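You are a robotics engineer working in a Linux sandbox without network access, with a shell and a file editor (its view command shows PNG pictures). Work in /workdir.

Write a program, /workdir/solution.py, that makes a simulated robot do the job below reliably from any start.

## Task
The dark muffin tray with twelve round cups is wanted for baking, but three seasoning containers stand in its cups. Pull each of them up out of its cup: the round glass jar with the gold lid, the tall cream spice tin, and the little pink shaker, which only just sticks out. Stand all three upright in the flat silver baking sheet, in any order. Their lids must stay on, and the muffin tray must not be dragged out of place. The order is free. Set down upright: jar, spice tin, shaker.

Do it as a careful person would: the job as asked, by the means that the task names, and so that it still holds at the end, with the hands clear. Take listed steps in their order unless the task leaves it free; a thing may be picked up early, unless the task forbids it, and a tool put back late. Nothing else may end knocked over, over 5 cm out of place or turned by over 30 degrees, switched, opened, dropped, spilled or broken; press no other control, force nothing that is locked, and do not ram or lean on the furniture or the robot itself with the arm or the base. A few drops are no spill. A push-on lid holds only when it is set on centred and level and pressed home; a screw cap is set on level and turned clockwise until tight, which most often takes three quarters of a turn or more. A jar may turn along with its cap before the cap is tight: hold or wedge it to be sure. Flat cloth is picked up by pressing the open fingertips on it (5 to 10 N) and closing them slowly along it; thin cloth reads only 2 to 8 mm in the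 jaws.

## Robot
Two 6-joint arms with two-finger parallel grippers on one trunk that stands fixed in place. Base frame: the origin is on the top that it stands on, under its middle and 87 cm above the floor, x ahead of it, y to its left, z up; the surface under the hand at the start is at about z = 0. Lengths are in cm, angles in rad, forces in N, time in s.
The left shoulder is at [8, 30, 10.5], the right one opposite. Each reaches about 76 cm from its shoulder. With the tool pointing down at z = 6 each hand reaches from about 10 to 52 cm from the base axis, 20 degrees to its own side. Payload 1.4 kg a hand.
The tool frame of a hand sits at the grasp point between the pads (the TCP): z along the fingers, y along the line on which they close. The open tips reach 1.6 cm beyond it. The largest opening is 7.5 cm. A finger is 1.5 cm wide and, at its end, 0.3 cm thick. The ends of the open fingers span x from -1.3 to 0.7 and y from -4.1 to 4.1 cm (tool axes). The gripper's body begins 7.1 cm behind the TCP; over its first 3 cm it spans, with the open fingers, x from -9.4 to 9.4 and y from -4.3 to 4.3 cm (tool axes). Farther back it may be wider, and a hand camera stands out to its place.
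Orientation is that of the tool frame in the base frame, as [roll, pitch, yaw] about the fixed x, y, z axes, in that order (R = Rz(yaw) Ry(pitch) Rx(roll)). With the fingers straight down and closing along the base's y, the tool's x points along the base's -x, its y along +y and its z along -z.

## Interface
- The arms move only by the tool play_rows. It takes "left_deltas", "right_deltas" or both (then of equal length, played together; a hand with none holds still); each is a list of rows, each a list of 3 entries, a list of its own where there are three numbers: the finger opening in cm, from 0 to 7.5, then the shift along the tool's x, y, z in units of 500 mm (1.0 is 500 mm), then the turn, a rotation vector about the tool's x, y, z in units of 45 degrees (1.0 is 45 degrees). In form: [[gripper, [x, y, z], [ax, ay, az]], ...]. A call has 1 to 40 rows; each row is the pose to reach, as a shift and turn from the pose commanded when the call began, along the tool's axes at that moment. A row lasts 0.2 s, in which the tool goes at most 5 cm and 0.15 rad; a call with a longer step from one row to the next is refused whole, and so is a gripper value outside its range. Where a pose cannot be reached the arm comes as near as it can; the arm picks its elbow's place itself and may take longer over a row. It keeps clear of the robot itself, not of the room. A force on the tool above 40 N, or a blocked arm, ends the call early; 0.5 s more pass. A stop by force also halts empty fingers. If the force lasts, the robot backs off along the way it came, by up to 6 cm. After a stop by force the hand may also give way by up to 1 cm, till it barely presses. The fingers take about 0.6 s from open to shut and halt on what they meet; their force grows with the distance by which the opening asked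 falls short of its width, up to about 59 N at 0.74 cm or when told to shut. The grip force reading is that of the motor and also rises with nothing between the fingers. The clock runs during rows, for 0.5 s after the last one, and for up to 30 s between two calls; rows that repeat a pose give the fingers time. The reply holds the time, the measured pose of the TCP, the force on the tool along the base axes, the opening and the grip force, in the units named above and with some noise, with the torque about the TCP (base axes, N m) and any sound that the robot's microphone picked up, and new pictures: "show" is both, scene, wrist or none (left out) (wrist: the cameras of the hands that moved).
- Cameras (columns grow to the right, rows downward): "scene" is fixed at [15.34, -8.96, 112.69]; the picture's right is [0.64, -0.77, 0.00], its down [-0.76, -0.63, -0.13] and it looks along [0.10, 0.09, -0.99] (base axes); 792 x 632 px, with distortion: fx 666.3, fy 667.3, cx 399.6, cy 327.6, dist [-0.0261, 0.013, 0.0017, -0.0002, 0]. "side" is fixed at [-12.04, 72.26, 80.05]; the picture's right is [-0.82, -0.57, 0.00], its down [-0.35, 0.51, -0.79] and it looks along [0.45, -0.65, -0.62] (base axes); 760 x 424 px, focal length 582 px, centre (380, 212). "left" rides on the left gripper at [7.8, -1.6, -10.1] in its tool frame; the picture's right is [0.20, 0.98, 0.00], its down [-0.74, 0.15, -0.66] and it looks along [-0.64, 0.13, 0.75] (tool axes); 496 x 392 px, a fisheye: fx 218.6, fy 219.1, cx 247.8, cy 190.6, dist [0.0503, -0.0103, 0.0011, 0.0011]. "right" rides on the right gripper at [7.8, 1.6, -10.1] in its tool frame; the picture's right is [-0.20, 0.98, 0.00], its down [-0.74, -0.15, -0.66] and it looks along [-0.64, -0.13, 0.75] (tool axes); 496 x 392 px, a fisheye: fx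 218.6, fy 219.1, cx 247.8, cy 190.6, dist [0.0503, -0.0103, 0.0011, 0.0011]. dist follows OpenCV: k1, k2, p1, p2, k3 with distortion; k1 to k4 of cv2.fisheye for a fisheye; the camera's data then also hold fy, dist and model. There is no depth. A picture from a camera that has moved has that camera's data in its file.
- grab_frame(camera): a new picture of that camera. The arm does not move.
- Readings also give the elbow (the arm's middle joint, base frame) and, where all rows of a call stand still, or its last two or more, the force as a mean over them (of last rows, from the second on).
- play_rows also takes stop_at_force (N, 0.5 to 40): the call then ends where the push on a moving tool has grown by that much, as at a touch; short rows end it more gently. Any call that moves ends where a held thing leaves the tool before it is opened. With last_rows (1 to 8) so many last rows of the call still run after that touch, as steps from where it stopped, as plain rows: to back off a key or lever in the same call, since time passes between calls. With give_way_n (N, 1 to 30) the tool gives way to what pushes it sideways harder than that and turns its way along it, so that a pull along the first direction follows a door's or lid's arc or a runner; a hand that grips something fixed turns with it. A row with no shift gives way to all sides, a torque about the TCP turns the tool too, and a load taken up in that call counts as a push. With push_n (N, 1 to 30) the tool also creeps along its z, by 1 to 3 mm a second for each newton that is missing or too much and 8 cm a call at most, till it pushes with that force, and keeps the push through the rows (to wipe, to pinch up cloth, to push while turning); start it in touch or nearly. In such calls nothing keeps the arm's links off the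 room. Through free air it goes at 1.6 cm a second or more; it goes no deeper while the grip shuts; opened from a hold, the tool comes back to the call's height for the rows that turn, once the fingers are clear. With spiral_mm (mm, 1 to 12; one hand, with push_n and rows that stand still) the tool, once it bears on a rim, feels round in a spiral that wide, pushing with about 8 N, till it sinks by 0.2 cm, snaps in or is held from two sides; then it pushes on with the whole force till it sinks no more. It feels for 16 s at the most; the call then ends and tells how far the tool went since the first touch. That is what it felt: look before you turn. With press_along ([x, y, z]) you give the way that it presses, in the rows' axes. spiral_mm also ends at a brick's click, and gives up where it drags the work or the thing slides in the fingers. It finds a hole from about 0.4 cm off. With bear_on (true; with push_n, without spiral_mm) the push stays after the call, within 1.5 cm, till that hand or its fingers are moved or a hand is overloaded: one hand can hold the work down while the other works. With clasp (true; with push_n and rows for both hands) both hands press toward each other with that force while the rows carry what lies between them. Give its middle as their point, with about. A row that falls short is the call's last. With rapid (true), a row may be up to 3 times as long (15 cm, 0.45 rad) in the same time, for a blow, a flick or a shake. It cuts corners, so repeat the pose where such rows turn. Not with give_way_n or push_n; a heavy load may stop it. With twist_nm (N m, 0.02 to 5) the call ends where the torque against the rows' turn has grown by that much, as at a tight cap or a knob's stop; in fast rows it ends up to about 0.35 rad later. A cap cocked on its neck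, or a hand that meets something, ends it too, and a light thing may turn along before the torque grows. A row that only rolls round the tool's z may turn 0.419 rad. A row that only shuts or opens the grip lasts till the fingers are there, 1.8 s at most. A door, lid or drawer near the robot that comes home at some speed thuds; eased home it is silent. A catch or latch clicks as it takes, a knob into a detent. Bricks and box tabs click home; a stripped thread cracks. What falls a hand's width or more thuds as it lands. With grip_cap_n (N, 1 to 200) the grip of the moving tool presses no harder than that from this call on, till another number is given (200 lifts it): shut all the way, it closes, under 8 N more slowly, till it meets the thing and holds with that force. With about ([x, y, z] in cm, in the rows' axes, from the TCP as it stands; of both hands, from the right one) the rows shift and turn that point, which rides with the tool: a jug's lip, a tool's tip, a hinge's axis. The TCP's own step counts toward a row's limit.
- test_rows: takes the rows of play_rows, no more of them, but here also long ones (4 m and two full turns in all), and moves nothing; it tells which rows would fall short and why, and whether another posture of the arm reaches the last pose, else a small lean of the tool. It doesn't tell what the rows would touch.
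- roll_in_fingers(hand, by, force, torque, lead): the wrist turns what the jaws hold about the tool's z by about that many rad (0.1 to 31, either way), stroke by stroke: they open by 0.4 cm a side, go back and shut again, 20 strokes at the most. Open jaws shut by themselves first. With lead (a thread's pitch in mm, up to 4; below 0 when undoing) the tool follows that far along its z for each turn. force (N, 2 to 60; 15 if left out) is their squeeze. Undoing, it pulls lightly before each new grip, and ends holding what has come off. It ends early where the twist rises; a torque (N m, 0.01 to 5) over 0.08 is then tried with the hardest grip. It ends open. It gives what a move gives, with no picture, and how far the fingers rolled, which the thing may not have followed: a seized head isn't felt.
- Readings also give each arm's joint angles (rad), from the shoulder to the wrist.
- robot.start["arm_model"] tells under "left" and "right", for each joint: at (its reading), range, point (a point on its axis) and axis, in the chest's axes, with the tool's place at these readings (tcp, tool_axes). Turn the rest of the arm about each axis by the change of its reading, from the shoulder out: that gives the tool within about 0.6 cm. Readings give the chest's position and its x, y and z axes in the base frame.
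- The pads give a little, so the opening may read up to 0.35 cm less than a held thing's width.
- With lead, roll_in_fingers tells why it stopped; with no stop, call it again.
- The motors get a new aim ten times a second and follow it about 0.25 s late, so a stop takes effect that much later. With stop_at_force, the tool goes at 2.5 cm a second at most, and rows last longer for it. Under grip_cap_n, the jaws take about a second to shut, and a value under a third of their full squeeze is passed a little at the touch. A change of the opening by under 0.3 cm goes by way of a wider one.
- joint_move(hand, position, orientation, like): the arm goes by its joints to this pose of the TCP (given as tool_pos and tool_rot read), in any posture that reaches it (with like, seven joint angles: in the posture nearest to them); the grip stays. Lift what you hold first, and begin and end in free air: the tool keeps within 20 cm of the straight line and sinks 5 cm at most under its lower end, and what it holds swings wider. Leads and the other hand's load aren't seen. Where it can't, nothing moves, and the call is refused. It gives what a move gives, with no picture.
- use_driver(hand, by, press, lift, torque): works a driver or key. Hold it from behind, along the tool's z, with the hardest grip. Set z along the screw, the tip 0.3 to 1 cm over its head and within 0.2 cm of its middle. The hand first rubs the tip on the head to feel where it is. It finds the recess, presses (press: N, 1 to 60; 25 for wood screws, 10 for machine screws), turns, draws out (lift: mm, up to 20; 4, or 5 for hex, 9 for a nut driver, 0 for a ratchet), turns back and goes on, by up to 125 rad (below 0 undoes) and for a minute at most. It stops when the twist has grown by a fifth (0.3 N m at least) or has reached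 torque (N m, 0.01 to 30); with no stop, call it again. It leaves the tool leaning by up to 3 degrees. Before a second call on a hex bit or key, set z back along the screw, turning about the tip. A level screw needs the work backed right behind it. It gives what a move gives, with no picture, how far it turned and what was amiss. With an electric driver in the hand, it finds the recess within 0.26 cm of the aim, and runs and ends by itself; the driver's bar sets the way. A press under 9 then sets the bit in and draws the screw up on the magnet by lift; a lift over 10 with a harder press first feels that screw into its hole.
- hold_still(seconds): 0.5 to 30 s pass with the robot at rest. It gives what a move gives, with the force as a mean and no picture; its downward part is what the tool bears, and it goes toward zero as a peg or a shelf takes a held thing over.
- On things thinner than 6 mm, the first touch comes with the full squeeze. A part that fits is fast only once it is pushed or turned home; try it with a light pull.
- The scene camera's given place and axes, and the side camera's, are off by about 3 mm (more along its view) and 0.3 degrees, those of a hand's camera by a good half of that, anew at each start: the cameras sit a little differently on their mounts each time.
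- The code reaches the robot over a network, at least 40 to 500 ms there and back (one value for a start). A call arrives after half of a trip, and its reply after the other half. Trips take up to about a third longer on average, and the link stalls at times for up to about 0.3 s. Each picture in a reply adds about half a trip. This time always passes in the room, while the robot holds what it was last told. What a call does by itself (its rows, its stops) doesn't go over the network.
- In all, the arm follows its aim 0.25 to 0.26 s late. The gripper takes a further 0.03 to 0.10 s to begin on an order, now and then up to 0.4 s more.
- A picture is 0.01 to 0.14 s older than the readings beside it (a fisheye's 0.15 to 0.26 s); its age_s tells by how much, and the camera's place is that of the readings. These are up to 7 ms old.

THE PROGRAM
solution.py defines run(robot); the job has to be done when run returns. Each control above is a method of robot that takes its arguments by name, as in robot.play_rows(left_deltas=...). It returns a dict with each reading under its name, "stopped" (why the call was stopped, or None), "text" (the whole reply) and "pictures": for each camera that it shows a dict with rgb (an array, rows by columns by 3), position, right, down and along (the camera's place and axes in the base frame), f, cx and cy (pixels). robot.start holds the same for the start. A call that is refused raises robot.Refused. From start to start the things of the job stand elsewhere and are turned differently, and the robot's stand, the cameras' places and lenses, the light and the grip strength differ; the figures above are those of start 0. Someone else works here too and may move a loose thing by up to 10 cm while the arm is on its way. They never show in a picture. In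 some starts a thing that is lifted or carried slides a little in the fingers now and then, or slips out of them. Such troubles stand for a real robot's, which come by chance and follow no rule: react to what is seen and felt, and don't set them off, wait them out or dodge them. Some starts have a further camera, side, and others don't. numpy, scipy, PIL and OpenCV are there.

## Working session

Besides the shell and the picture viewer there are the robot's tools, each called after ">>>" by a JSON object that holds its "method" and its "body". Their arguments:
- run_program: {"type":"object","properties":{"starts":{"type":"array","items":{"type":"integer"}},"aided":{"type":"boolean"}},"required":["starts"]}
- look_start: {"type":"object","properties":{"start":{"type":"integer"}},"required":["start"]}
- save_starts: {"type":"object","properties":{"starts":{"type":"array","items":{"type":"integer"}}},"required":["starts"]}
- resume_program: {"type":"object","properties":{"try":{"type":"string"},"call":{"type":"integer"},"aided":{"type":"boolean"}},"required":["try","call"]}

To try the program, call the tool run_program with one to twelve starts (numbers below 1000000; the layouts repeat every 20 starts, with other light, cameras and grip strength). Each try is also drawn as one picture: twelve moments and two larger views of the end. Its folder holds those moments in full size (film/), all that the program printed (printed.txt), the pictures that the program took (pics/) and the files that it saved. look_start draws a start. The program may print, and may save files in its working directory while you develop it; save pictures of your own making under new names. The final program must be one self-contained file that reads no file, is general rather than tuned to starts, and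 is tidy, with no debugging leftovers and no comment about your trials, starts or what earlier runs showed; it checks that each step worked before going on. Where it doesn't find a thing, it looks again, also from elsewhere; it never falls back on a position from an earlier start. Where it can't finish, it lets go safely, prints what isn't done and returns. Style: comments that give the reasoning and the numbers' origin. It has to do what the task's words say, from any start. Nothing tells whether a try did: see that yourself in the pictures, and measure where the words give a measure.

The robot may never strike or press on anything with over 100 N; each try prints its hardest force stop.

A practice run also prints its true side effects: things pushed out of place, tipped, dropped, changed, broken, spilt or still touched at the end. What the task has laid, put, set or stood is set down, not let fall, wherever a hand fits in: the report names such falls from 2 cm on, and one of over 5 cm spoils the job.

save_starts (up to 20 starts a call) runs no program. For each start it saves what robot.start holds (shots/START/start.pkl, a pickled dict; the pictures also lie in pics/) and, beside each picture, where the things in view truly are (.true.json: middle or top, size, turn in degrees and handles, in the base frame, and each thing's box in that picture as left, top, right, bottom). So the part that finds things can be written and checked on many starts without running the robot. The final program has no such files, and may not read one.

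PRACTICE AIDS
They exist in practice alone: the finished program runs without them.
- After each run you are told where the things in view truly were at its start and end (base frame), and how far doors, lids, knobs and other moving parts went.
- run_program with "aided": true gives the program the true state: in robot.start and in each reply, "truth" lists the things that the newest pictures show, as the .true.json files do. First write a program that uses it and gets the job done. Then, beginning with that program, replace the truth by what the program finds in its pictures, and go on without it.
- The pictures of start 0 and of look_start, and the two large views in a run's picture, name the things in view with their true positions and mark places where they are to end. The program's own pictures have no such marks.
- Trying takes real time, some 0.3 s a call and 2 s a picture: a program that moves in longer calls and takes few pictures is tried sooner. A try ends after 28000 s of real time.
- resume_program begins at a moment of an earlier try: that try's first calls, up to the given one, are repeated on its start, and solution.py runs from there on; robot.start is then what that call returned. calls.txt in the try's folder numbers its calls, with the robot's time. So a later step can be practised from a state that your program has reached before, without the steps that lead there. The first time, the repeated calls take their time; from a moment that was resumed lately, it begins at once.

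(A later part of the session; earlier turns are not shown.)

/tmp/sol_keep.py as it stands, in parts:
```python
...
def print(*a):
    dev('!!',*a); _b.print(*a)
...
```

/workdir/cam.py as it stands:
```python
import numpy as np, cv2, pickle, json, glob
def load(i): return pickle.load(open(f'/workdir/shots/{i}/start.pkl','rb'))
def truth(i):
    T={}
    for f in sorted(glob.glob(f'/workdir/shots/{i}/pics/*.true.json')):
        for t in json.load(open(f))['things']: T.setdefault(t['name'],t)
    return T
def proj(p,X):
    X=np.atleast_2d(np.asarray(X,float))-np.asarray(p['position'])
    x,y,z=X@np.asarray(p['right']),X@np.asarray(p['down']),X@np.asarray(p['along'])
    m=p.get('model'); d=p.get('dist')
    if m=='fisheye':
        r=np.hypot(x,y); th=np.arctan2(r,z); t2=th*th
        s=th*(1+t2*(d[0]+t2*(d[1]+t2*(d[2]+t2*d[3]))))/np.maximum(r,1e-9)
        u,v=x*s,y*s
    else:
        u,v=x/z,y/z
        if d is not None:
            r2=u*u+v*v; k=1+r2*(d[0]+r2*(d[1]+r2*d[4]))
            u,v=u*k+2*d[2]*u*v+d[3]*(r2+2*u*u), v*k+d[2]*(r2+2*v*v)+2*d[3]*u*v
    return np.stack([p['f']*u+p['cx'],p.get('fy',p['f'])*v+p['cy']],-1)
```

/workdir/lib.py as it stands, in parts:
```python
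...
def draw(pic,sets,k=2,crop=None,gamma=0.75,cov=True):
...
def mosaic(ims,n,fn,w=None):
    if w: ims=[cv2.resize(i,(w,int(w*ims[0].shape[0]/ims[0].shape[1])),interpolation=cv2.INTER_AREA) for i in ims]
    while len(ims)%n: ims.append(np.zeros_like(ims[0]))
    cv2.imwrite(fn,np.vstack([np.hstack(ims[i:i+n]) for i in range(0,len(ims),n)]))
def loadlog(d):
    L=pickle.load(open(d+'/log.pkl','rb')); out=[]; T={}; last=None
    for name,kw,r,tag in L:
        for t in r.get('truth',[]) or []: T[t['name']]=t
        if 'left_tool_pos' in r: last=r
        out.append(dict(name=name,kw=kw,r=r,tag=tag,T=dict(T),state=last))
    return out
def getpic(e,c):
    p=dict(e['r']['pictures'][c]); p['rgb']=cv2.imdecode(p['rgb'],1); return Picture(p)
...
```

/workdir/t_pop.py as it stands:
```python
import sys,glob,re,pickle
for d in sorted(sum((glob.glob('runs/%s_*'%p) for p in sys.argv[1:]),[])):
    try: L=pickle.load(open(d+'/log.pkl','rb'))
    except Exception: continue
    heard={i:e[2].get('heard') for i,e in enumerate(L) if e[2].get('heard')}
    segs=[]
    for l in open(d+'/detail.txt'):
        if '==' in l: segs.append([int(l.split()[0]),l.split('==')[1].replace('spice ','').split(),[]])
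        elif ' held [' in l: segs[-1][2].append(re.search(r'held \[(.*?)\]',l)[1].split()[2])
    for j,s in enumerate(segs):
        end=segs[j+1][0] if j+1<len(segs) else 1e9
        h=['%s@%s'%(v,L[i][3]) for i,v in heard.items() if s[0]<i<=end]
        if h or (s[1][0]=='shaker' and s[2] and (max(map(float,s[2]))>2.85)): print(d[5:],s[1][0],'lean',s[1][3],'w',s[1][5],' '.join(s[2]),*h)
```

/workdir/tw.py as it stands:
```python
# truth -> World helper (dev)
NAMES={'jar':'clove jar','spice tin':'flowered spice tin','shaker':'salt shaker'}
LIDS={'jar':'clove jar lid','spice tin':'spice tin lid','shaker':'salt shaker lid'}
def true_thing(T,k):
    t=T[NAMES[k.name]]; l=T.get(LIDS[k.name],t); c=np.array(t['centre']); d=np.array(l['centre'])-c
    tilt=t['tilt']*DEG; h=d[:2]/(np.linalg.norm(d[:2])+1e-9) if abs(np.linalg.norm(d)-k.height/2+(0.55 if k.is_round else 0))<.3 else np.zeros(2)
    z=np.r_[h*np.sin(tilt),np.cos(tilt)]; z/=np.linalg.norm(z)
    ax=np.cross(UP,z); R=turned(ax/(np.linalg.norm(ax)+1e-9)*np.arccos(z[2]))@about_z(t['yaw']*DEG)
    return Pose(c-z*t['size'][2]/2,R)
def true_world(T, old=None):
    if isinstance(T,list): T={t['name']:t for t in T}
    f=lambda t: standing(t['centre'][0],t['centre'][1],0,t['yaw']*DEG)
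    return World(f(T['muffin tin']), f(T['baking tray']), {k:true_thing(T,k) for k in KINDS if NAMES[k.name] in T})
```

```bash
cd /workdir && export OMP_NUM_THREADS=1; python3 t_pop.py 028 029; sed -n '/== spice tin/,/== /p' runs/029_start110/detail.txt | grep -v 'survey' | cut -c1-150; python3 - <<'E'
from lib import *
np.set_printoptions(suppress=True,precision=2)
L=loadlog('runs/029_start110')
for i,e in enumerate(L):
    if e['r'].get('heard'): print(i,e['tag'],e['r']['heard'])
last=None
for i,e in enumerate(L[:70]):
    t={x['name']:x for x in e['r'].get('truth',[]) or []}
    if 'spice tin lid' in t or 'flowered spice tin' in t: print(i,e['tag'],[(n[:12],t[n].get('middle'),t[n].get('turn')) for n in t if 'spice' in n])
E
```

```text
028_start1 shaker lean 15 w 2.8 2.5 2.7 2.9 2.9
028_start146 shaker lean 15 w 2.8 2.6 2.8 2.9
028_start5 shaker lean 9 w 2.8 2.8 3.1 3.2 3.2
029_start110 tin lean 30 w 3.5 4. 6.1 6.2 6.4 6.3 6.4 6.4 6.3 pop@lift
029_start116 shaker lean 15 w 2.8 2.5 2.6 3. 2.9
  8 over   == spice tin left lean 30 w 3.5 
  9 over   r t65 [ 10.9 -57.6  22.8] err [ 0.03 -0.02 -0.16] 0.4 F [-0.4, 2.2, -3.1] op 7.5 g 0.1  
 10 pre    l t71 [32.5  6.2 15.5] err [-0.15  0.11 -0.14] 0.6 F [3.4, -2.9, 1.9] op 6.5 g 0.0  
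 12 pre    look 0.92 [-0.27  0.15 -0.19] [ 0.4  0.3 -0. ]
 12 pre    thing q 0.33 TRUE d[0.  0.  0.2] ang 1 (tilt 0)
 13 mid    l t76 [35.   5.9 11.9] err [ 0.02 -0.06  0.1 ] 0.4 F [-0.6, -0.4, 1.3] op 6.5 g 0.1  
 14 mid    look 0.91 [-0.15 -0.1   0.03] [ 0.1 -0.  -0.3]
 14 mid    thing q 0.33 TRUE d[-0.   0.   0.2] ang 0 (tilt 0)
 15 in     l t79 [37.3  6.1  8. ] err [ 0.14  0.18 -0.  ] 0.5 F [-1.9, 0.0, 0.4] op 6.5 g 0.1  
 16 in     l t80 [37.7  5.8  7.1] err [ 0.03 -0.07 -0.01] 0.5 F [0.7, 0.3, 2.0] op 6.5 g 0.2  
 17 grip   l t82 [37.8  5.9  7.1] err [0.02 0.07 0.02] 0.8 F [-4.2, 1.1, 2.9] op 3.42 g 60.0  
 18 lift   l t84 [37.8  5.9 10.3] err [ 0.09  0.   -0.27] 0.2 F [-0.2, -0.5, -2.6] op 3.4 g 60.6  
 19 lift   held [-1.   0.2  4. ] tilt 1 TRUE d[-0.3 -0.1  2.3] ang 3 (tilt 1)
 20 carry  l t87 [43.3 13.3 10.8] err [-0.32 -0.2   0.18] 0.4 F [-3.4, 0.6, -1.1] op 3.4 g 59.3  
 21 carry  held [-1.2  0.2  6.1] tilt 1 TRUE d[-0.  -0.   0.2] ang 1 (tilt 1)
 22 lift   l t90 [43.4 13.5 12.6] err [ 0.13  0.16 -0.13] 0.1 F [-1.1, 1.1, -2.0] op 3.4 g 59.8  
 23 lift   held [-1.3  0.2  6.2] tilt 5 TRUE d[-0.1  0.  -0.1] ang 4 (tilt 1)
 24 carry  l t92 [41.3 21.8 13.3] err [-0.   -0.08  0.2 ] 0.6 F [3.3, -2.3, 1.1] op 3.4 g 59.9  
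 25 carry  held [-1.1  0.2  6.4] tilt 3 TRUE d[-0.   0.1  0.5] ang 3 (tilt 0)
 26 carry  l t95 [37.8 30.4 12.6] err [-0.09  0.14 -0.41] 0.2 F [4.3, -1.1, 1.0] op 3.4 g 59.9  
 27 carry  held [-0.8  0.1  6.3] tilt 0 TRUE d[-0.1  0.2  0.7] ang 0 (tilt 0)
 28 carry  l t98 [34.5 38.4 11.7] err [ 0.02 -0.27  0.06] 0.3 F [-0.3, -0.9, -0.8] op 3.4 g 60.3  
 29 carry  held [-1.   0.2  6.4] tilt 3 TRUE d[-0.1  0.3  1.1] ang 3 (tilt 0)
 30 carry  l t101 [31.5 47.5 11.4] err [0.19 0.06 0.15] 0.2 F [-2.7, -0.3, -3.0] op 3.4 g 59.6  
 31 carry  held [-1.   0.2  6.4] tilt 0 TRUE d[-0.   0.4  1.2] ang 0 (tilt 0)
 33 down   l t106 [31.6 47.8  8.4] err [-0.1   0.09 -0.04] 0.2 F [0.7, 0.0, 1.6] op 3.4 g 59.6  
 34 down   l t108 [31.9 47.9  8.2] err [0.28 0.11 0.2 ] 0.9 F [-1.2, -0.3, 6.4] op 3.4 g 59.7  
 35 down   held [-1.   0.2  6.3] tilt 2 TRUE d[0.1 0.6 1.3] ang 2 (tilt 0)
 36 down   l t110 [31.8 47.8  8. ] err [-0.03 -0.08 -0.21] 0.5 F [-1.7, -0.3, -0.3] op 7.47 g 0.1  
 37 back   l t113 [26.7 44.8 15.9] err [-0.05  0.18 -0.04] 0.3 F [0.4, -0.9, -2.8] op 7.47 g 0.0  
 38 press  l t115 [32.8 47.9 14.5] err [ 0.15 -0.22 -0.07] 0.8 F [-3.6, -1.7, -2.8] op 7.47 g 0.0  
 39 press  l t118 [32.8 48.  14.4] err [-0.04  0.08 -0.09] 0.6 F [-0.4, -0.2, -1.8] op 0.0 g 43.8  
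 40 press  l t119 [32.8 48.  14.1] err [-0.05 -0.04  0.15] 0.2 F [2.5, 0.2, 0.7] op 0.0 g 43.7  
 41 press  l t120 [32.7 48.  13.8] err [-0.07  0.02  0.11] 0.1 F [2.3, 1.1, 1.2] op 0.0 g 43.3  
 42 press  l t122 [32.7 47.9 13.4] err [-0.01 -0.08 -0.01] 0.1 F [3.2, 0.6, 0.9] op 0.0 g 44.1  
 43 press  l t123 [32.7 48.  13. ] err [0.04 0.1  0.02] 0.1 F [2.1, -0.3, 0.9] op 0.0 g 43.9  
 44 press  l t124 [32.7 48.  12.6] err [-0.02 -0.06 -0.06] 0.1 F [1.9, 0.5, 1.2] op 0.0 g 43.8  
 45 press  l t126 [32.7 48.  12.2] err [-0.03 -0.02  0.01] 0.0 F [1.5, 1.6, 1.4] op 0.0 g 43.6  
 46 press  l t127 [32.7 48.1 12. ] err [-0.05  0.11  0.18] 0.2 F [2.0, 1.5, 5.9] op 0.0 g 43.5  
 47 press  l t128 [32.7 48.1 11.9] err [0.01 0.   0.3 ] 0.6 F [1.3, 0.3, 11.1] op 0.0 g 43.9  
 48 press  l t129 [32.7 48.1 11.8] err [0.03 0.04 0.28] 0.4 F [0.3, -0.5, 19.7] op 0.0 g 43.4  
 49 press  l t131 [32.8 48.1 13.8] err [ 0.11 -0.07 -0.73] 0.7 F [-3.6, -2.4, -2.7] op 0.0 g 43.6  
 50 press  l t133 [32.8 48.1 13.8] err [-0.04  0.06 -0.03] 0.3 F [0.8, 0.5, 0.2] op 7.5 g 0.1  
18 lift pop
0 start [('flowered spi', None, None), ('spice tin li', None, None)]
1 survey [('flowered spi', None, None), ('spice tin li', None, None)]
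2 survey [('flowered spi', None, None)]
3 survey [('flowered spi', None, None)]
4 over [('flowered spi', None, None), ('spice tin li', None, None)]
5 over [('flowered spi', None, None), ('spice tin li', None, None)]
6 over [('flowered spi', None, None)]
7 over [('flowered spi', None, None), ('spice tin li', None, None)]
8 over [('flowered spi', None, None), ('spice tin li', None, None)]
9 over [('flowered spi', None, None)]
10 pre [('flowered spi', None, None), ('spice tin li', None, None)]
11 pre [('flowered spi', None, None), ('spice tin li', None, None)]
12 pre [('flowered spi', None, None), ('spice tin li', None, None)]
13 mid [('flowered spi', None, None), ('spice tin li', None, None)]
14 mid [('flowered spi', None, None), ('spice tin li', None, None)]
15 in [('flowered spi', None, None), ('spice tin li', None, None)]
16 in [('flowered spi', None, None), ('spice tin li', None, None)]
17 grip [('flowered spi', None, None), ('spice tin li', None, None)]
18 lift [('flowered spi', None, None), ('spice tin li', None, None)]
19 lift [('flowered spi', None, None), ('spice tin li', None, None)]
20 carry [('flowered spi', None, None), ('spice tin li', None, None)]
21 carry [('flowered spi', None, None), ('spice tin li', None, None)]
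22 lift [('flowered spi', None, None), ('spice tin li', None, None)]
23 lift [('flowered spi', None, None), ('spice tin li', None, None)]
24 carry [('flowered spi', None, None), ('spice tin li', None, None)]
25 carry [('flowered spi', None, None), ('spice tin li', None, None)]
26 carry [('flowered spi', None, None), ('spice tin li', None, None)]
27 carry [('flowered spi', None, None), ('spice tin li', None, None)]
28 carry [('flowered spi', None, None), ('spice tin li', None, None)]
29 carry [('flowered spi', None, None), ('spice tin li', None, None)]
30 carry [('flowered spi', None, None), ('spice tin li', None, None)]
31 carry [('flowered spi', None, None), ('spice tin li', None, None)]
32 carry [('flowered spi', None, None), ('spice tin li', None, None)]
33 down [('flowered spi', None, None), ('spice tin li', None, None)]
34 down [('flowered spi', None, None), ('spice tin li', None, None)]
35 down [('flowered spi', None, None), ('spice tin li', None, None)]
36 down [('flowered spi', None, None), ('spice tin li', None, None)]
37 back [('flowered spi', None, None), ('spice tin li', None, None)]
38 press [('flowered spi', None, None), ('spice tin li', None, None)]
39 press [('flowered spi', None, None), ('spice tin li', None, None)]
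40 press [('flowered spi', None, None), ('spice tin li', None, None)]
41 press [('flowered spi', None, None), ('spice tin li', None, None)]
42 press [('flowered spi', None, None), ('spice tin li', None, None)]
43 press [('flowered spi', None, None), ('spice tin li', None, None)]
44 press [('flowered spi', None, None), ('spice tin li', None, None)]
45 press [('flowered spi', None, None), ('spice tin li', None, None)]
46 press [('flowered spi', None, None), ('spice tin li', None, None)]
47 press [('flowered spi', None, None), ('spice tin li', None, None)]
48 press [('flowered spi', None, None), ('spice tin li', None, None)]
49 press [('flowered spi', None, None), ('spice tin li', None, None)]
50 press [('flowered spi', None, None), ('spice tin li', None, None)]
51 survey [('flowered spi', None, None), ('spice tin li', None, None)]
52 survey [('flowered spi', None, None), ('spice tin li', None, None)]
53 survey [('flowered spi', None, None), ('spice tin li', None, None)]
54 survey [('flowered spi', None, None), ('spice tin li', None, None)]
55 pre [('flowered spi', None, None), ('spice tin li', None, None)]
56 pre [('flowered spi', None, None), ('spice tin li', None, None)]
57 pre [('flowered spi', None, None), ('spice tin li', None, None)]
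58 mid [('flowered spi', None, None), ('spice tin li', None, None)]
59 mid [('flowered spi', None, None), ('spice tin li', None, None)]
60 in [('flowered spi', None, None), ('spice tin li', None, None)]
61 in [('flowered spi', None, None), ('spice tin li', None, None)]
62 grip [('flowered spi', None, None), ('spice tin li', None, None)]
63 lift [('flowered spi', None, None), ('spice tin li', None, None)]
64 lift [('flowered spi', None, None), ('spice tin li', None, None)]
65 carry [('flowered spi', None, None), ('spice tin li', None, None)]
66 carry [('flowered spi', None, None), ('spice tin li', None, None)]
67 carry [('flowered spi', None, None), ('spice tin li', None, None)]
68 carry [('flowered spi', None, None), ('spice tin li', None, None)]
69 carry [('flowered spi', None, None), ('spice tin li', None, None)]
```

```bash
cd /workdir && export OMP_NUM_THREADS=1; cat > t_z.py <<'E'
from lib import *
np.set_printoptions(suppress=True,precision=2)
ims=[]
L=loadlog('runs/029_start110')
print(L[19]['T']['spice tin lid'])
for i in (17,18,19,20,21,23,25,27,29,31,35,36,37,50,52):
    T=L[i]['T']; print(i,L[i]['state']['left_tool_pos'],[ (T[n].get('middle_cm') or T[n].get('pos') or [v for k,v in T[n].items() if 'mid' in k][0]) for n in ('flowered spice tin','spice tin lid')])
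for i in (19,21,29,35):
    p=getpic(L[i],'left'); ims.append(cv2.resize(draw(p,[],k=1.3,cov=False),(644,510)))
mosaic(ims,2,'v/z1.png')
E
python3 t_z.py
```

```text
{'name': 'spice tin lid', 'centre': [38.6, 5.2, 13.4], 'size': [5.2, 3.7, 0.5], 'yaw': -178.0, 'tilt': 2, 'foot_top_z': [13.0, 13.7]}Traceback (most recent call last):
  File "/workdir/t_z.py", line 7, in <module>
    T=L[i]['T']; print(i,L[i]['state']['left_tool_pos'],[ (T[n].get('middle_cm') or T[n].get('pos') or [v for k,v in T[n].items() if 'mid' in k][0]) for n in ('flowered spice tin','spice tin lid')])
                                                                                                       ~~~~~~~~~~~~~~~~~~~~~~~~~~~~~~~~~~~~~~~~~^^^
IndexError: list index out of range
```

View /workdir/v/z1.png

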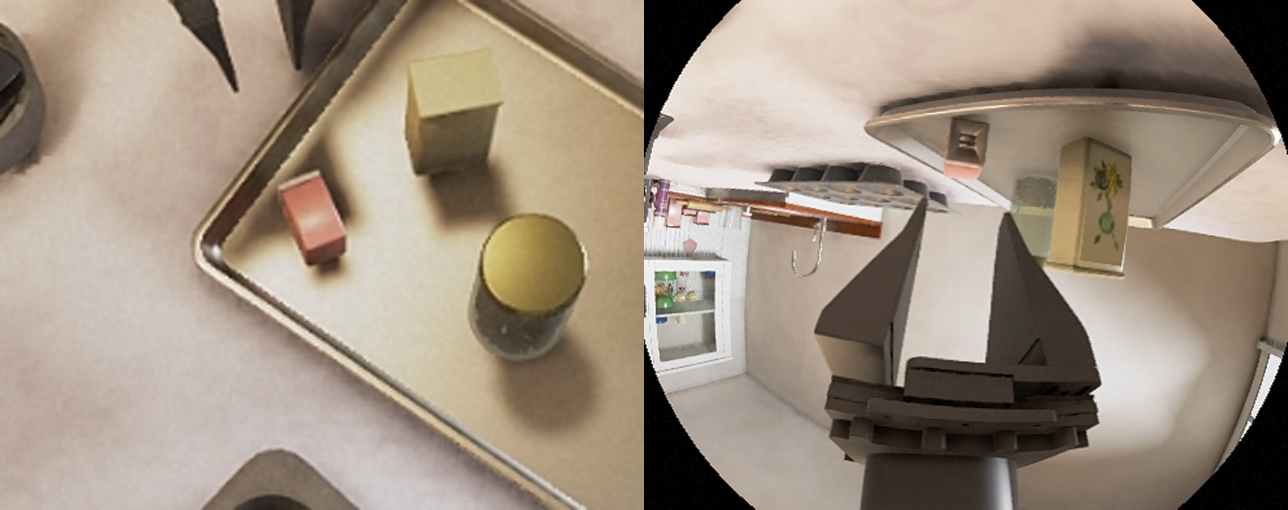

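```bash
cd /workdir && cat src/p1_base.py
```

```text
"""Move the jar, the spice tin and the shaker from the muffin tray to the baking sheet.

Lengths are in cm, angles in rad, forces in N; places are in the base frame.
"""
import itertools
from contextlib import contextmanager
from dataclasses import dataclass, field, replace
from functools import cached_property

import cv2
import numpy as np
from scipy.ndimage import gaussian_filter1d, maximum_filter1d, median_filter, uniform_filter1d
from scipy.spatial.transform import Rotation, Slerp

UP = np.array([0.0, 0.0, 1.0])
DEG = np.pi / 180

# ------------------------------------------------------------------ the things

# Measured sizes of the muffin tray (four by three conical cups) and of the baking sheet.
TRAY_HALF, TRAY_CORNER, TRAY_TOP = (17.5, 13.25), 2.5, 3.3
CUPS = np.array([(u, v) for u in (-12, -4, 4, 12) for v in (-8.25, 0, 8.25)])
CUP_RIM, CUP_SEAT = 3.5, 3.0       # the jar and the tin are too wide to sink below the seat
CUP_WALL = (2.5, 3.05, CUP_RIM), (0.4, CUP_SEAT, TRAY_TOP)      # radii and their heights
SHEET_HALF, SHEET_CORNER, SHEET_TOP = (19.5, 13.5), 2.3, 1.8
SHEET_FLOOR_HALF, SHEET_FLOOR = (17.75, 11.75), 0.4
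SHEET_WALL = (-1.75, -1.4, -0.6), (SHEET_FLOOR, 0.7, SHEET_TOP)      # distances from its outer edge and their heights


@dataclass(frozen=True, eq=False)
class Kind:
    name: str
    half: tuple        # half length and half width of the body
    height: float      # with the lid
    lid: float         # height of the lid
    rounding: float    # rounded edges show this far inside the box or the cylinder
    is_round: bool
    hold: float        # the pads pinch it this high over its foot
    short: float       # and this far short of its axis
    play: float        # how much wider than the body the jaws open on the way in
    lean: float        # best lean of the fingers from straight down


# The pads reach 2.5 to 3 cm up from where they pinch, and they pop a push-on lid if they bear on it.
# So the tin is held low, with nearly 3 cm to slide before they meet its brim, and with their middle on its
# axis so that it slides without swinging. The shaker is held deep in its cup, by steep fingers that fit in
# beside it. The jar is held at the height of its weight, with its lid just clear of the gripper's body.
JAR = Kind("jar", (3.1, 3.1), 10.2, 1.2, 0.1, True, 5.0, 0.0, 1.3, 45 * DEG)
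TIN = Kind("spice tin", (2.5, 1.75), 9.6, 0.5, 0.1, False, 3.2, 0.75, 3.0, 30 * DEG)
SHAKER = Kind("shaker", (1.7, 1.4), 4.7, 0.5, 0.0, False, 1.7, -0.1, 0.9, 15 * DEG)
KINDS = (JAR, TIN, SHAKER)
STANDS = 20 * DEG       # a thing that leans more than this has toppled


def about_z(angle):
    """Rotation matrices about the vertical."""
    cos, sin = np.cos(angle), np.sin(angle)
    return np.stack([cos, -sin, 0 * cos, sin, cos, 0 * cos, 0 * cos, 0 * cos, 0 * cos + 1], -1).reshape(np.shape(angle) + (3, 3))


def turned(rotvec):
    return Rotation.from_rotvec(np.reshape(rotvec, (-1, 3))).as_matrix().reshape(np.shape(rotvec) + (3,))


def turn_between(start, end):
    """Rotation vector, in base axes, that takes the axes `start` to `end`."""
    return Rotation.from_matrix(end @ start.T).as_rotvec()


def wrap(angle):
    return (angle + np.pi) % (2 * np.pi) - np.pi


@dataclass
class Pose:
    """A place and axes (columns). Both may have leading dimensions, for many poses at once."""
    at: np.ndarray
    axes: np.ndarray

    def __getitem__(self, index):
        return Pose(self.at[index], self.axes[index])

    def __matmul__(self, other):
        return Pose(self.at + (self.axes @ other.at[..., None])[..., 0], self.axes @ other.axes)

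    def inverse(self):
        back = np.swapaxes(self.axes, -1, -2)
        return Pose(-(back @ self.at[..., None])[..., 0], back)

    def place(self, points):
        """Points given in this frame, in the base frame."""
        return points @ np.swapaxes(self.axes, -1, -2) + self.at[..., None, :]

    def local(self, points):
        """Points of the base frame, in this (single) frame."""
        return (points - self.at) @ self.axes

    def shifted(self, by):
        return Pose(self.at + by, self.axes)

    def backed(self, by):
        """Moved back along its own z."""
        return Pose(self.at - by * self.axes[..., 2], self.axes)

    @property
    def yaw(self):
        return np.arctan2(self.axes[..., 1, 0], self.axes[..., 0, 0])


def standing(x, y, z, yaw):
    x, y, z, yaw = np.broadcast_arrays(x, y, z, yaw)
    return Pose(np.stack([x, y, z], -1).astype(float), about_z(yaw))


def leaning(at, heading, lean):
    """Tool poses whose jaws close level and whose fingers lean from straight down toward `heading`."""
    heading, lean, _ = np.broadcast_arrays(heading, lean, np.asarray(at)[..., 0])
    ch, sh, cl, sl = np.cos(heading), np.sin(heading), np.cos(lean), np.sin(lean)
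    columns = ([-cl * ch, -cl * sh, -sl], [-sh, ch, 0 * ch], [sl * ch, sl * sh, -cl])
    axes = np.stack([np.stack(c, -1) for c in columns], -1)
    return Pose(np.broadcast_to(at, heading.shape + (3,)).astype(float), axes)


NOWHERE = standing(-1000, 0, 0, 0)       # for what has not been seen yet


def close_to(pose, other, distance, angle):
    return np.linalg.norm(pose.at - other.at) < distance and np.linalg.norm(turn_between(pose.axes, other.axes)) < angle


@dataclass
class World:
    """Where things are. A thing's frame lies in the middle of its foot, with x along its length."""
    tray: Pose
    sheet: Pose
    things: dict = field(default_factory=dict)

    def without(self, kind):
        return replace(self, things={k: p for k, p in self.things.items() if k is not kind})

    def with_thing(self, kind, pose):
        return replace(self, things={**self.things, kind: pose})

    def with_flats(self, tray, sheet):
        """The tray and the sheet in new places. What stands on them goes along."""
        things = dict(self.things)
        for before, now, half in ((self.tray, tray, TRAY_HALF), (self.sheet, sheet, SHEET_HALF)):
            things.update({kind: now @ before.inverse() @ pose for kind, pose in self.things.items()
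                           if outside(before.local(pose.at), half) < 0})
        return World(tray, sheet, things)


def outside(points, half):
    """Distance of points from a rectangle round the origin, negative inside."""
    dx, dy = np.abs(points[..., 0]) - half[0], np.abs(points[..., 1]) - half[1]
    return joined(dx, dy)


def joined(a, b):
    """Signed distance from a body, given the signed distances along two crossing directions."""
    return np.hypot(np.maximum(a, 0), np.maximum(b, 0)) + np.minimum(np.maximum(a, b), 0)


def from_thing(kind, pose, points):
    q = pose.local(points)
    side = np.hypot(q[..., 0], q[..., 1]) - kind.half[0] if kind.is_round else outside(q, kind.half)
    return joined(side, np.abs(q[..., 2] - kind.height / 2) - kind.height / 2)


def skin(kind, rings=5):
    """Rings of eight points round a thing, from its foot to its top."""
    angle = np.arange(8) * np.pi / 4
    ring = np.stack([np.cos(angle), np.sin(angle)], -1)
    ring = (ring if kind.is_round else np.round(ring)) * kind.half
    return np.array([(x, y, z) for z in np.linspace(0, kind.height, rings) for x, y in ring])


def middle_of(kind, pose):
    return Pose(pose.at + pose.axes[..., 2] * kind.height / 2, pose.axes)


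def tilt_of(pose):
    return np.arccos(np.clip(pose.axes[..., 2, 2], -1, 1))


def from_ground(world, points):
    """Distance from the counter, the sheet's rim and the tray, the latter taken as a solid block."""
    z = points[..., 2]
    tray = joined(outside(world.tray.local(points), TRAY_HALF), z - TRAY_TOP)
    rim_half = (SHEET_HALF[0] - SHEET_FLOOR_HALF[0]) / 2
    rim = joined(np.abs(outside(world.sheet.local(points), SHEET_HALF) + rim_half) - rim_half, z - SHEET_TOP)
    return np.minimum(np.minimum(tray, rim), z - SHEET_FLOOR)


def ground_height(world, points):
    """What a thing comes to rest on under these points."""
    in_tray, off_sheet = world.tray.local(points), outside(world.sheet.local(points), SHEET_HALF)
    column = np.clip(np.floor(in_tray[..., 0] / 8) * 8 + 4, -12, 12)
    row = np.clip(np.round(in_tray[..., 1] / 8.25), -1, 1) * 8.25
    off_cup = np.hypot(in_tray[..., 0] - column, in_tray[..., 1] - row)
    return np.select([off_sheet < 0, outside(in_tray, TRAY_HALF) < 0], [np.interp(off_sheet, *SHEET_WALL), np.interp(off_cup, *CUP_WALL)])


def let_down(kind, middles, world):
    """Poses of a thing, given those of its middle, moved straight down or up till it touches the ground."""
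    poses = middles.backed(kind.height / 2)
    points = poses.place(skin(kind, 11))
    return poses.shifted(UP * (ground_height(world, points) - points[..., 2]).max(-1)[..., None])


def settled(kind, poses, world):
    """Many poses, each let down and tipped step by step to where its middle lies lowest: where it would rest.

    What has an end in a cup is only let down, as it may be wedged there at any angle.
    """
    middles, rows = middle_of(kind, poses), np.arange(len(poses.at))
    points = let_down(kind, middles, world).place(skin(kind))
    loose = ~((points[..., 2] < TRAY_TOP - 0.05) & (outside(world.tray.local(points), TRAY_HALF) < 0)).any(1)
    for step in np.array([16, 16, 16, 8, 8, 4, 2, 1]) * DEG:
        level = np.swapaxes(middles.axes, 1, 2) * (1, 1, 0)      # it tips about those of its axes that lie level
        tips = turned(step * loose[:, None, None] * np.concatenate([0 * level[:, :1], level, -level], 1))
        trials = middle_of(kind, let_down(kind, Pose(middles.at[:, None], tips @ middles.axes[:, None]), world))
        middles = trials[rows, (trials.at[..., 2] + 0.01 * (np.arange(7) > 0)).argmin(1)]
    return middles.backed(kind.height / 2)


def from_things(world, points):
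    gap = np.full(points.shape[:-1], np.inf)
    for kind, pose in world.things.items():
        gap = np.minimum(gap, from_thing(kind, pose, points))
    return gap


# ------------------------------------------------------------------ the arms

FULL_OPENING = 7.5
FINGER_TIPS = 1.6      # beyond the TCP
PINCH = 0.9            # the pads press hardest near their tips, this far beyond the TCP
MAST_RADIUS, SHOULDER_RADIUS = 5.5, 6.0      # the trunk at the origin and the arms' own mounts


def finger_corners(opening):
    """The corners of each finger and points along its outer edge, in tool axes."""
    one = np.array([(0.7, 0, 1.6), (-1.3, 0, 1.6), (-1.3, 0.3, 1.6), *np.linspace((0.7, 0.3, 1.6), (0.7, 1.2, -1.5), 12),
                    (0.7, 3.1, -5.6), (0.7, 2.8, -7.1), (0.7, 0, -7.1), (-7.5, 0, -7.1)]) + (0, opening / 2, 0)
    return np.array([one, one * (1, -1, 1)])


def tool_reading(reply, side):
    return Pose(np.array(reply[f"{side}_tool_pos"]), Rotation.from_euler("xyz", reply[f"{side}_tool_rot"]).as_matrix())


class Linkage:
    """One arm: a base turn, three parallel pitch joints, a wrist yaw and a roll whose axes cross."""

    def __init__(self, side, start):
        model, chest = start["arm_model"][side], np.array(start["chest position"])
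        point, axis = np.array(model["point"]) + chest, np.array(model["axis"])
        self.side, self.sign = side, 1 if side == "left" else -1
        self.base = point[0, :2]
        self.shoulder = np.linalg.norm(point[1, :2] - self.base), point[1, 2]
        forearm = point[4] - point[3]
        cross = point[6] + axis[6] * ((point[5] - point[6]) @ axis[6])
        self.links = [np.linalg.norm(v) for v in (point[3] - point[1], forearm, cross - point[4])]
        self.cross = np.array(model["tool_axes"]) @ (cross - model["tcp"] - chest)
        # The forearm is cranked: it does not point the way that the joint readings add up to.
        self.crank = model["at"][1] + model["at"][3] - np.arctan2(np.linalg.norm(forearm[:2]), forearm[2])
        self.limits = np.array(model["range"])[[1, 3, 4, 5, 6]]
        # The readings err as if each joint's zero were off by a degree or two, and besides by small
        # shifts of the base and of the tool. These twelve numbers are learnt from the hand's camera.
        self.offsets = np.zeros(12)
        self.doubt = np.diag(np.square([1.7 * DEG] * 6 + [0.7, 0.7, 0.15] + [0.2] * 3))
        self.home = self.joint_motions(tool_reading(start, side))[:3]
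        self.tried = []       # the tool poses at which it has set out to grip something

    def bearing(self, at):
        return np.arctan2(at[..., 1] - self.base[1], at[..., 0] - self.base[0])

    def distance(self, at):
        return np.linalg.norm(at[..., :2] - self.base, axis=-1)

    def solve(self, tool):
        """For tool poses: the reserve to the limits of reach (cm), the wrist's yaw and the joints' places."""
        upper, fore, short = self.links
        cross = tool.at + tool.axes @ self.cross
        bearing = self.bearing(cross)
        out = about_z(bearing)[..., 0]
        across = np.cross(UP, out)
        x, z = tool.axes[..., 0], tool.axes[..., 2]
        yaw = np.arcsin(np.clip((z * across).sum(-1), -1, 1))
        pitch = np.arctan2((z * out).sum(-1), z[..., 2]) % (2 * np.pi)

        def pointing(angle):
            return out * np.sin(angle)[..., None] + UP * np.cos(angle)[..., None]

        shoulder = np.append(self.base, self.shoulder[1]) + out * self.shoulder[0]
        wrist = cross - short * pointing(pitch)
        span = np.linalg.norm(wrist - shoulder, axis=-1)
        bend = np.arccos(np.clip((span ** 2 - upper ** 2 - fore ** 2) / (2 * upper * fore), -1, 1))
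        raised = (np.arctan2(((wrist - shoulder) * out).sum(-1), (wrist - shoulder)[..., 2])
                  - np.arctan2(fore * np.sin(bend), upper + fore * np.cos(bend)))
        unrolled = np.cross(across, pointing(pitch))
        roll = np.arctan2((x * np.cross(z, unrolled)).sum(-1), (x * unrolled).sum(-1))
        joints = np.stack([raised, bend + self.crank, pitch - raised - bend - self.crank, yaw + np.pi / 2, roll], -1)
        to_limit = np.minimum(joints - self.limits[:, 0], self.limits[:, 1] - joints).min(-1)
        # An angle counts by the arc that it moves the tool through, on a lever of about 15 cm.
        reserve = np.minimum(upper + fore - span, 15 * np.minimum(to_limit, 110 * DEG - np.abs(bearing)))
        return reserve, yaw, np.stack([shoulder, shoulder + upper * pointing(raised), wrist, cross], -2)

    def joint_motions(self, tool):
        """The tool's shift and turn (rows) for a small turn of each joint (columns)."""
        shoulder, elbow, wrist, cross = np.moveaxis(self.solve(tool)[2], -2, 0)
        across = about_z(self.bearing(cross))[..., 1]
        base = 0 * cross + np.append(self.base, 0)
        axes = np.stack([0 * cross + UP, across, across, across, np.cross(across, cross - wrist) / self.links[2],
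                         tool.axes[..., 2]], -2)
        levers = tool.at[..., None, :] - np.stack([base, shoulder, elbow, wrist, cross, cross], -2)
        return np.swapaxes(np.concatenate([np.cross(axes, levers), axes], -1), -1, -2)

    def error_terms(self, tool):
        """How the tool's error depends on the offsets. Its place reads about true where the arm starts."""
        terms = np.zeros(tool.at.shape[:-1] + (6, 12))
        terms[..., :6] = self.joint_motions(tool)
        terms[..., :3, :6] -= self.home
        terms[..., :3, 6:9], terms[..., :3, 9:] = np.eye(3), tool.axes
        return terms

    def corrected(self, tool, near, sign):
        error = sign * self.error_terms(near) @ self.offsets
        return Pose(tool.at + error[..., :3], turned(error[..., 3:]) @ tool.axes)

    def as_true(self, read):
        return self.corrected(read, read, 1)

    def as_read(self, true):
        return self.corrected(true, self.corrected(true, true, -1), -1)

    def learn(self, read, error, information):
        """A Kalman update by the error that is left at this pose, as the hand's camera has measured it."""
        # Sag and friction add about a millimetre and a third of a degree from one pose to the next.
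        self.doubt = self.doubt + np.diag(np.square([0.2 * DEG] * 6 + [0.1] * 6))
        terms = self.error_terms(read)
        self.doubt = np.linalg.inv(np.linalg.inv(self.doubt) + terms.T @ information @ terms)
        self.offsets = self.offsets + self.doubt @ terms.T @ information @ error

    def hand_balls(self):
        """Balls (x, y, z, radius in tool axes) that cover the gripper's body, its motor and its camera."""
        body = [(x, y, -8.6, 1.7) for x in (0, -4, -8) for y in (-3.3, 0, 3.3)]
        corners = [(-8.6, y, -7.2, 1.9) for y in (-3.3, 3.3)]
        motor = [(-4.4, 0, z, 3.4) for z in (-12, -16)]
        camera = [(7.8, -1.6 * self.sign, -10.1, 2.0), (5, -1.1 * self.sign, -11.5, 1.2), (2, -0.5 * self.sign, -13, 1.2)]
        return np.array(body + corners + motor + camera)

    @staticmethod
    def finger_balls(opening):
        """The same for the fingers: thin at the tips, ribbed and broad toward the body."""
        one = np.array([(-0.3, 0.1, 0.9, 0.8), (-0.4, 0.4, -1.2, 1.0), (-0.5, 1.0, -3.6, 1.3), (-0.5, 1.6, -6.2, 1.6),
                        (-3.5, 0.3, -3.5, 1.0), (-6.5, 0.3, -6.2, 1.0)]) + (0, opening / 2, 0, 0)
        return np.concatenate([one, one * (1, -1, 1, 1)])

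    @staticmethod
    def arm_balls(joints):
        """Centres and radii of balls along the upper arm, the forearm, the wrist and the motor that juts from it."""
        share = np.array([0.25, 0.5, 0.75, 1.0])[:, None]
        centres = [joints[..., k, None, :] * (1 - share) + joints[..., k + 1, None, :] * share for k in range(3)]
        shoulder, _, wrist, cross = np.moveaxis(joints[..., None, :], -3, 0)
        jut = np.cross(cross - wrist, np.cross(UP, cross - shoulder))
        centres.append(cross + jut / np.linalg.norm(jut, axis=-1, keepdims=True) * [[4.5], [7.5]])
        return np.concatenate(centres, -2), np.array([4, 4, 4.5, 6, 5, 4, 4, 5, 4.5, 4.5, 4.5, 4.5, 4, 4])
```

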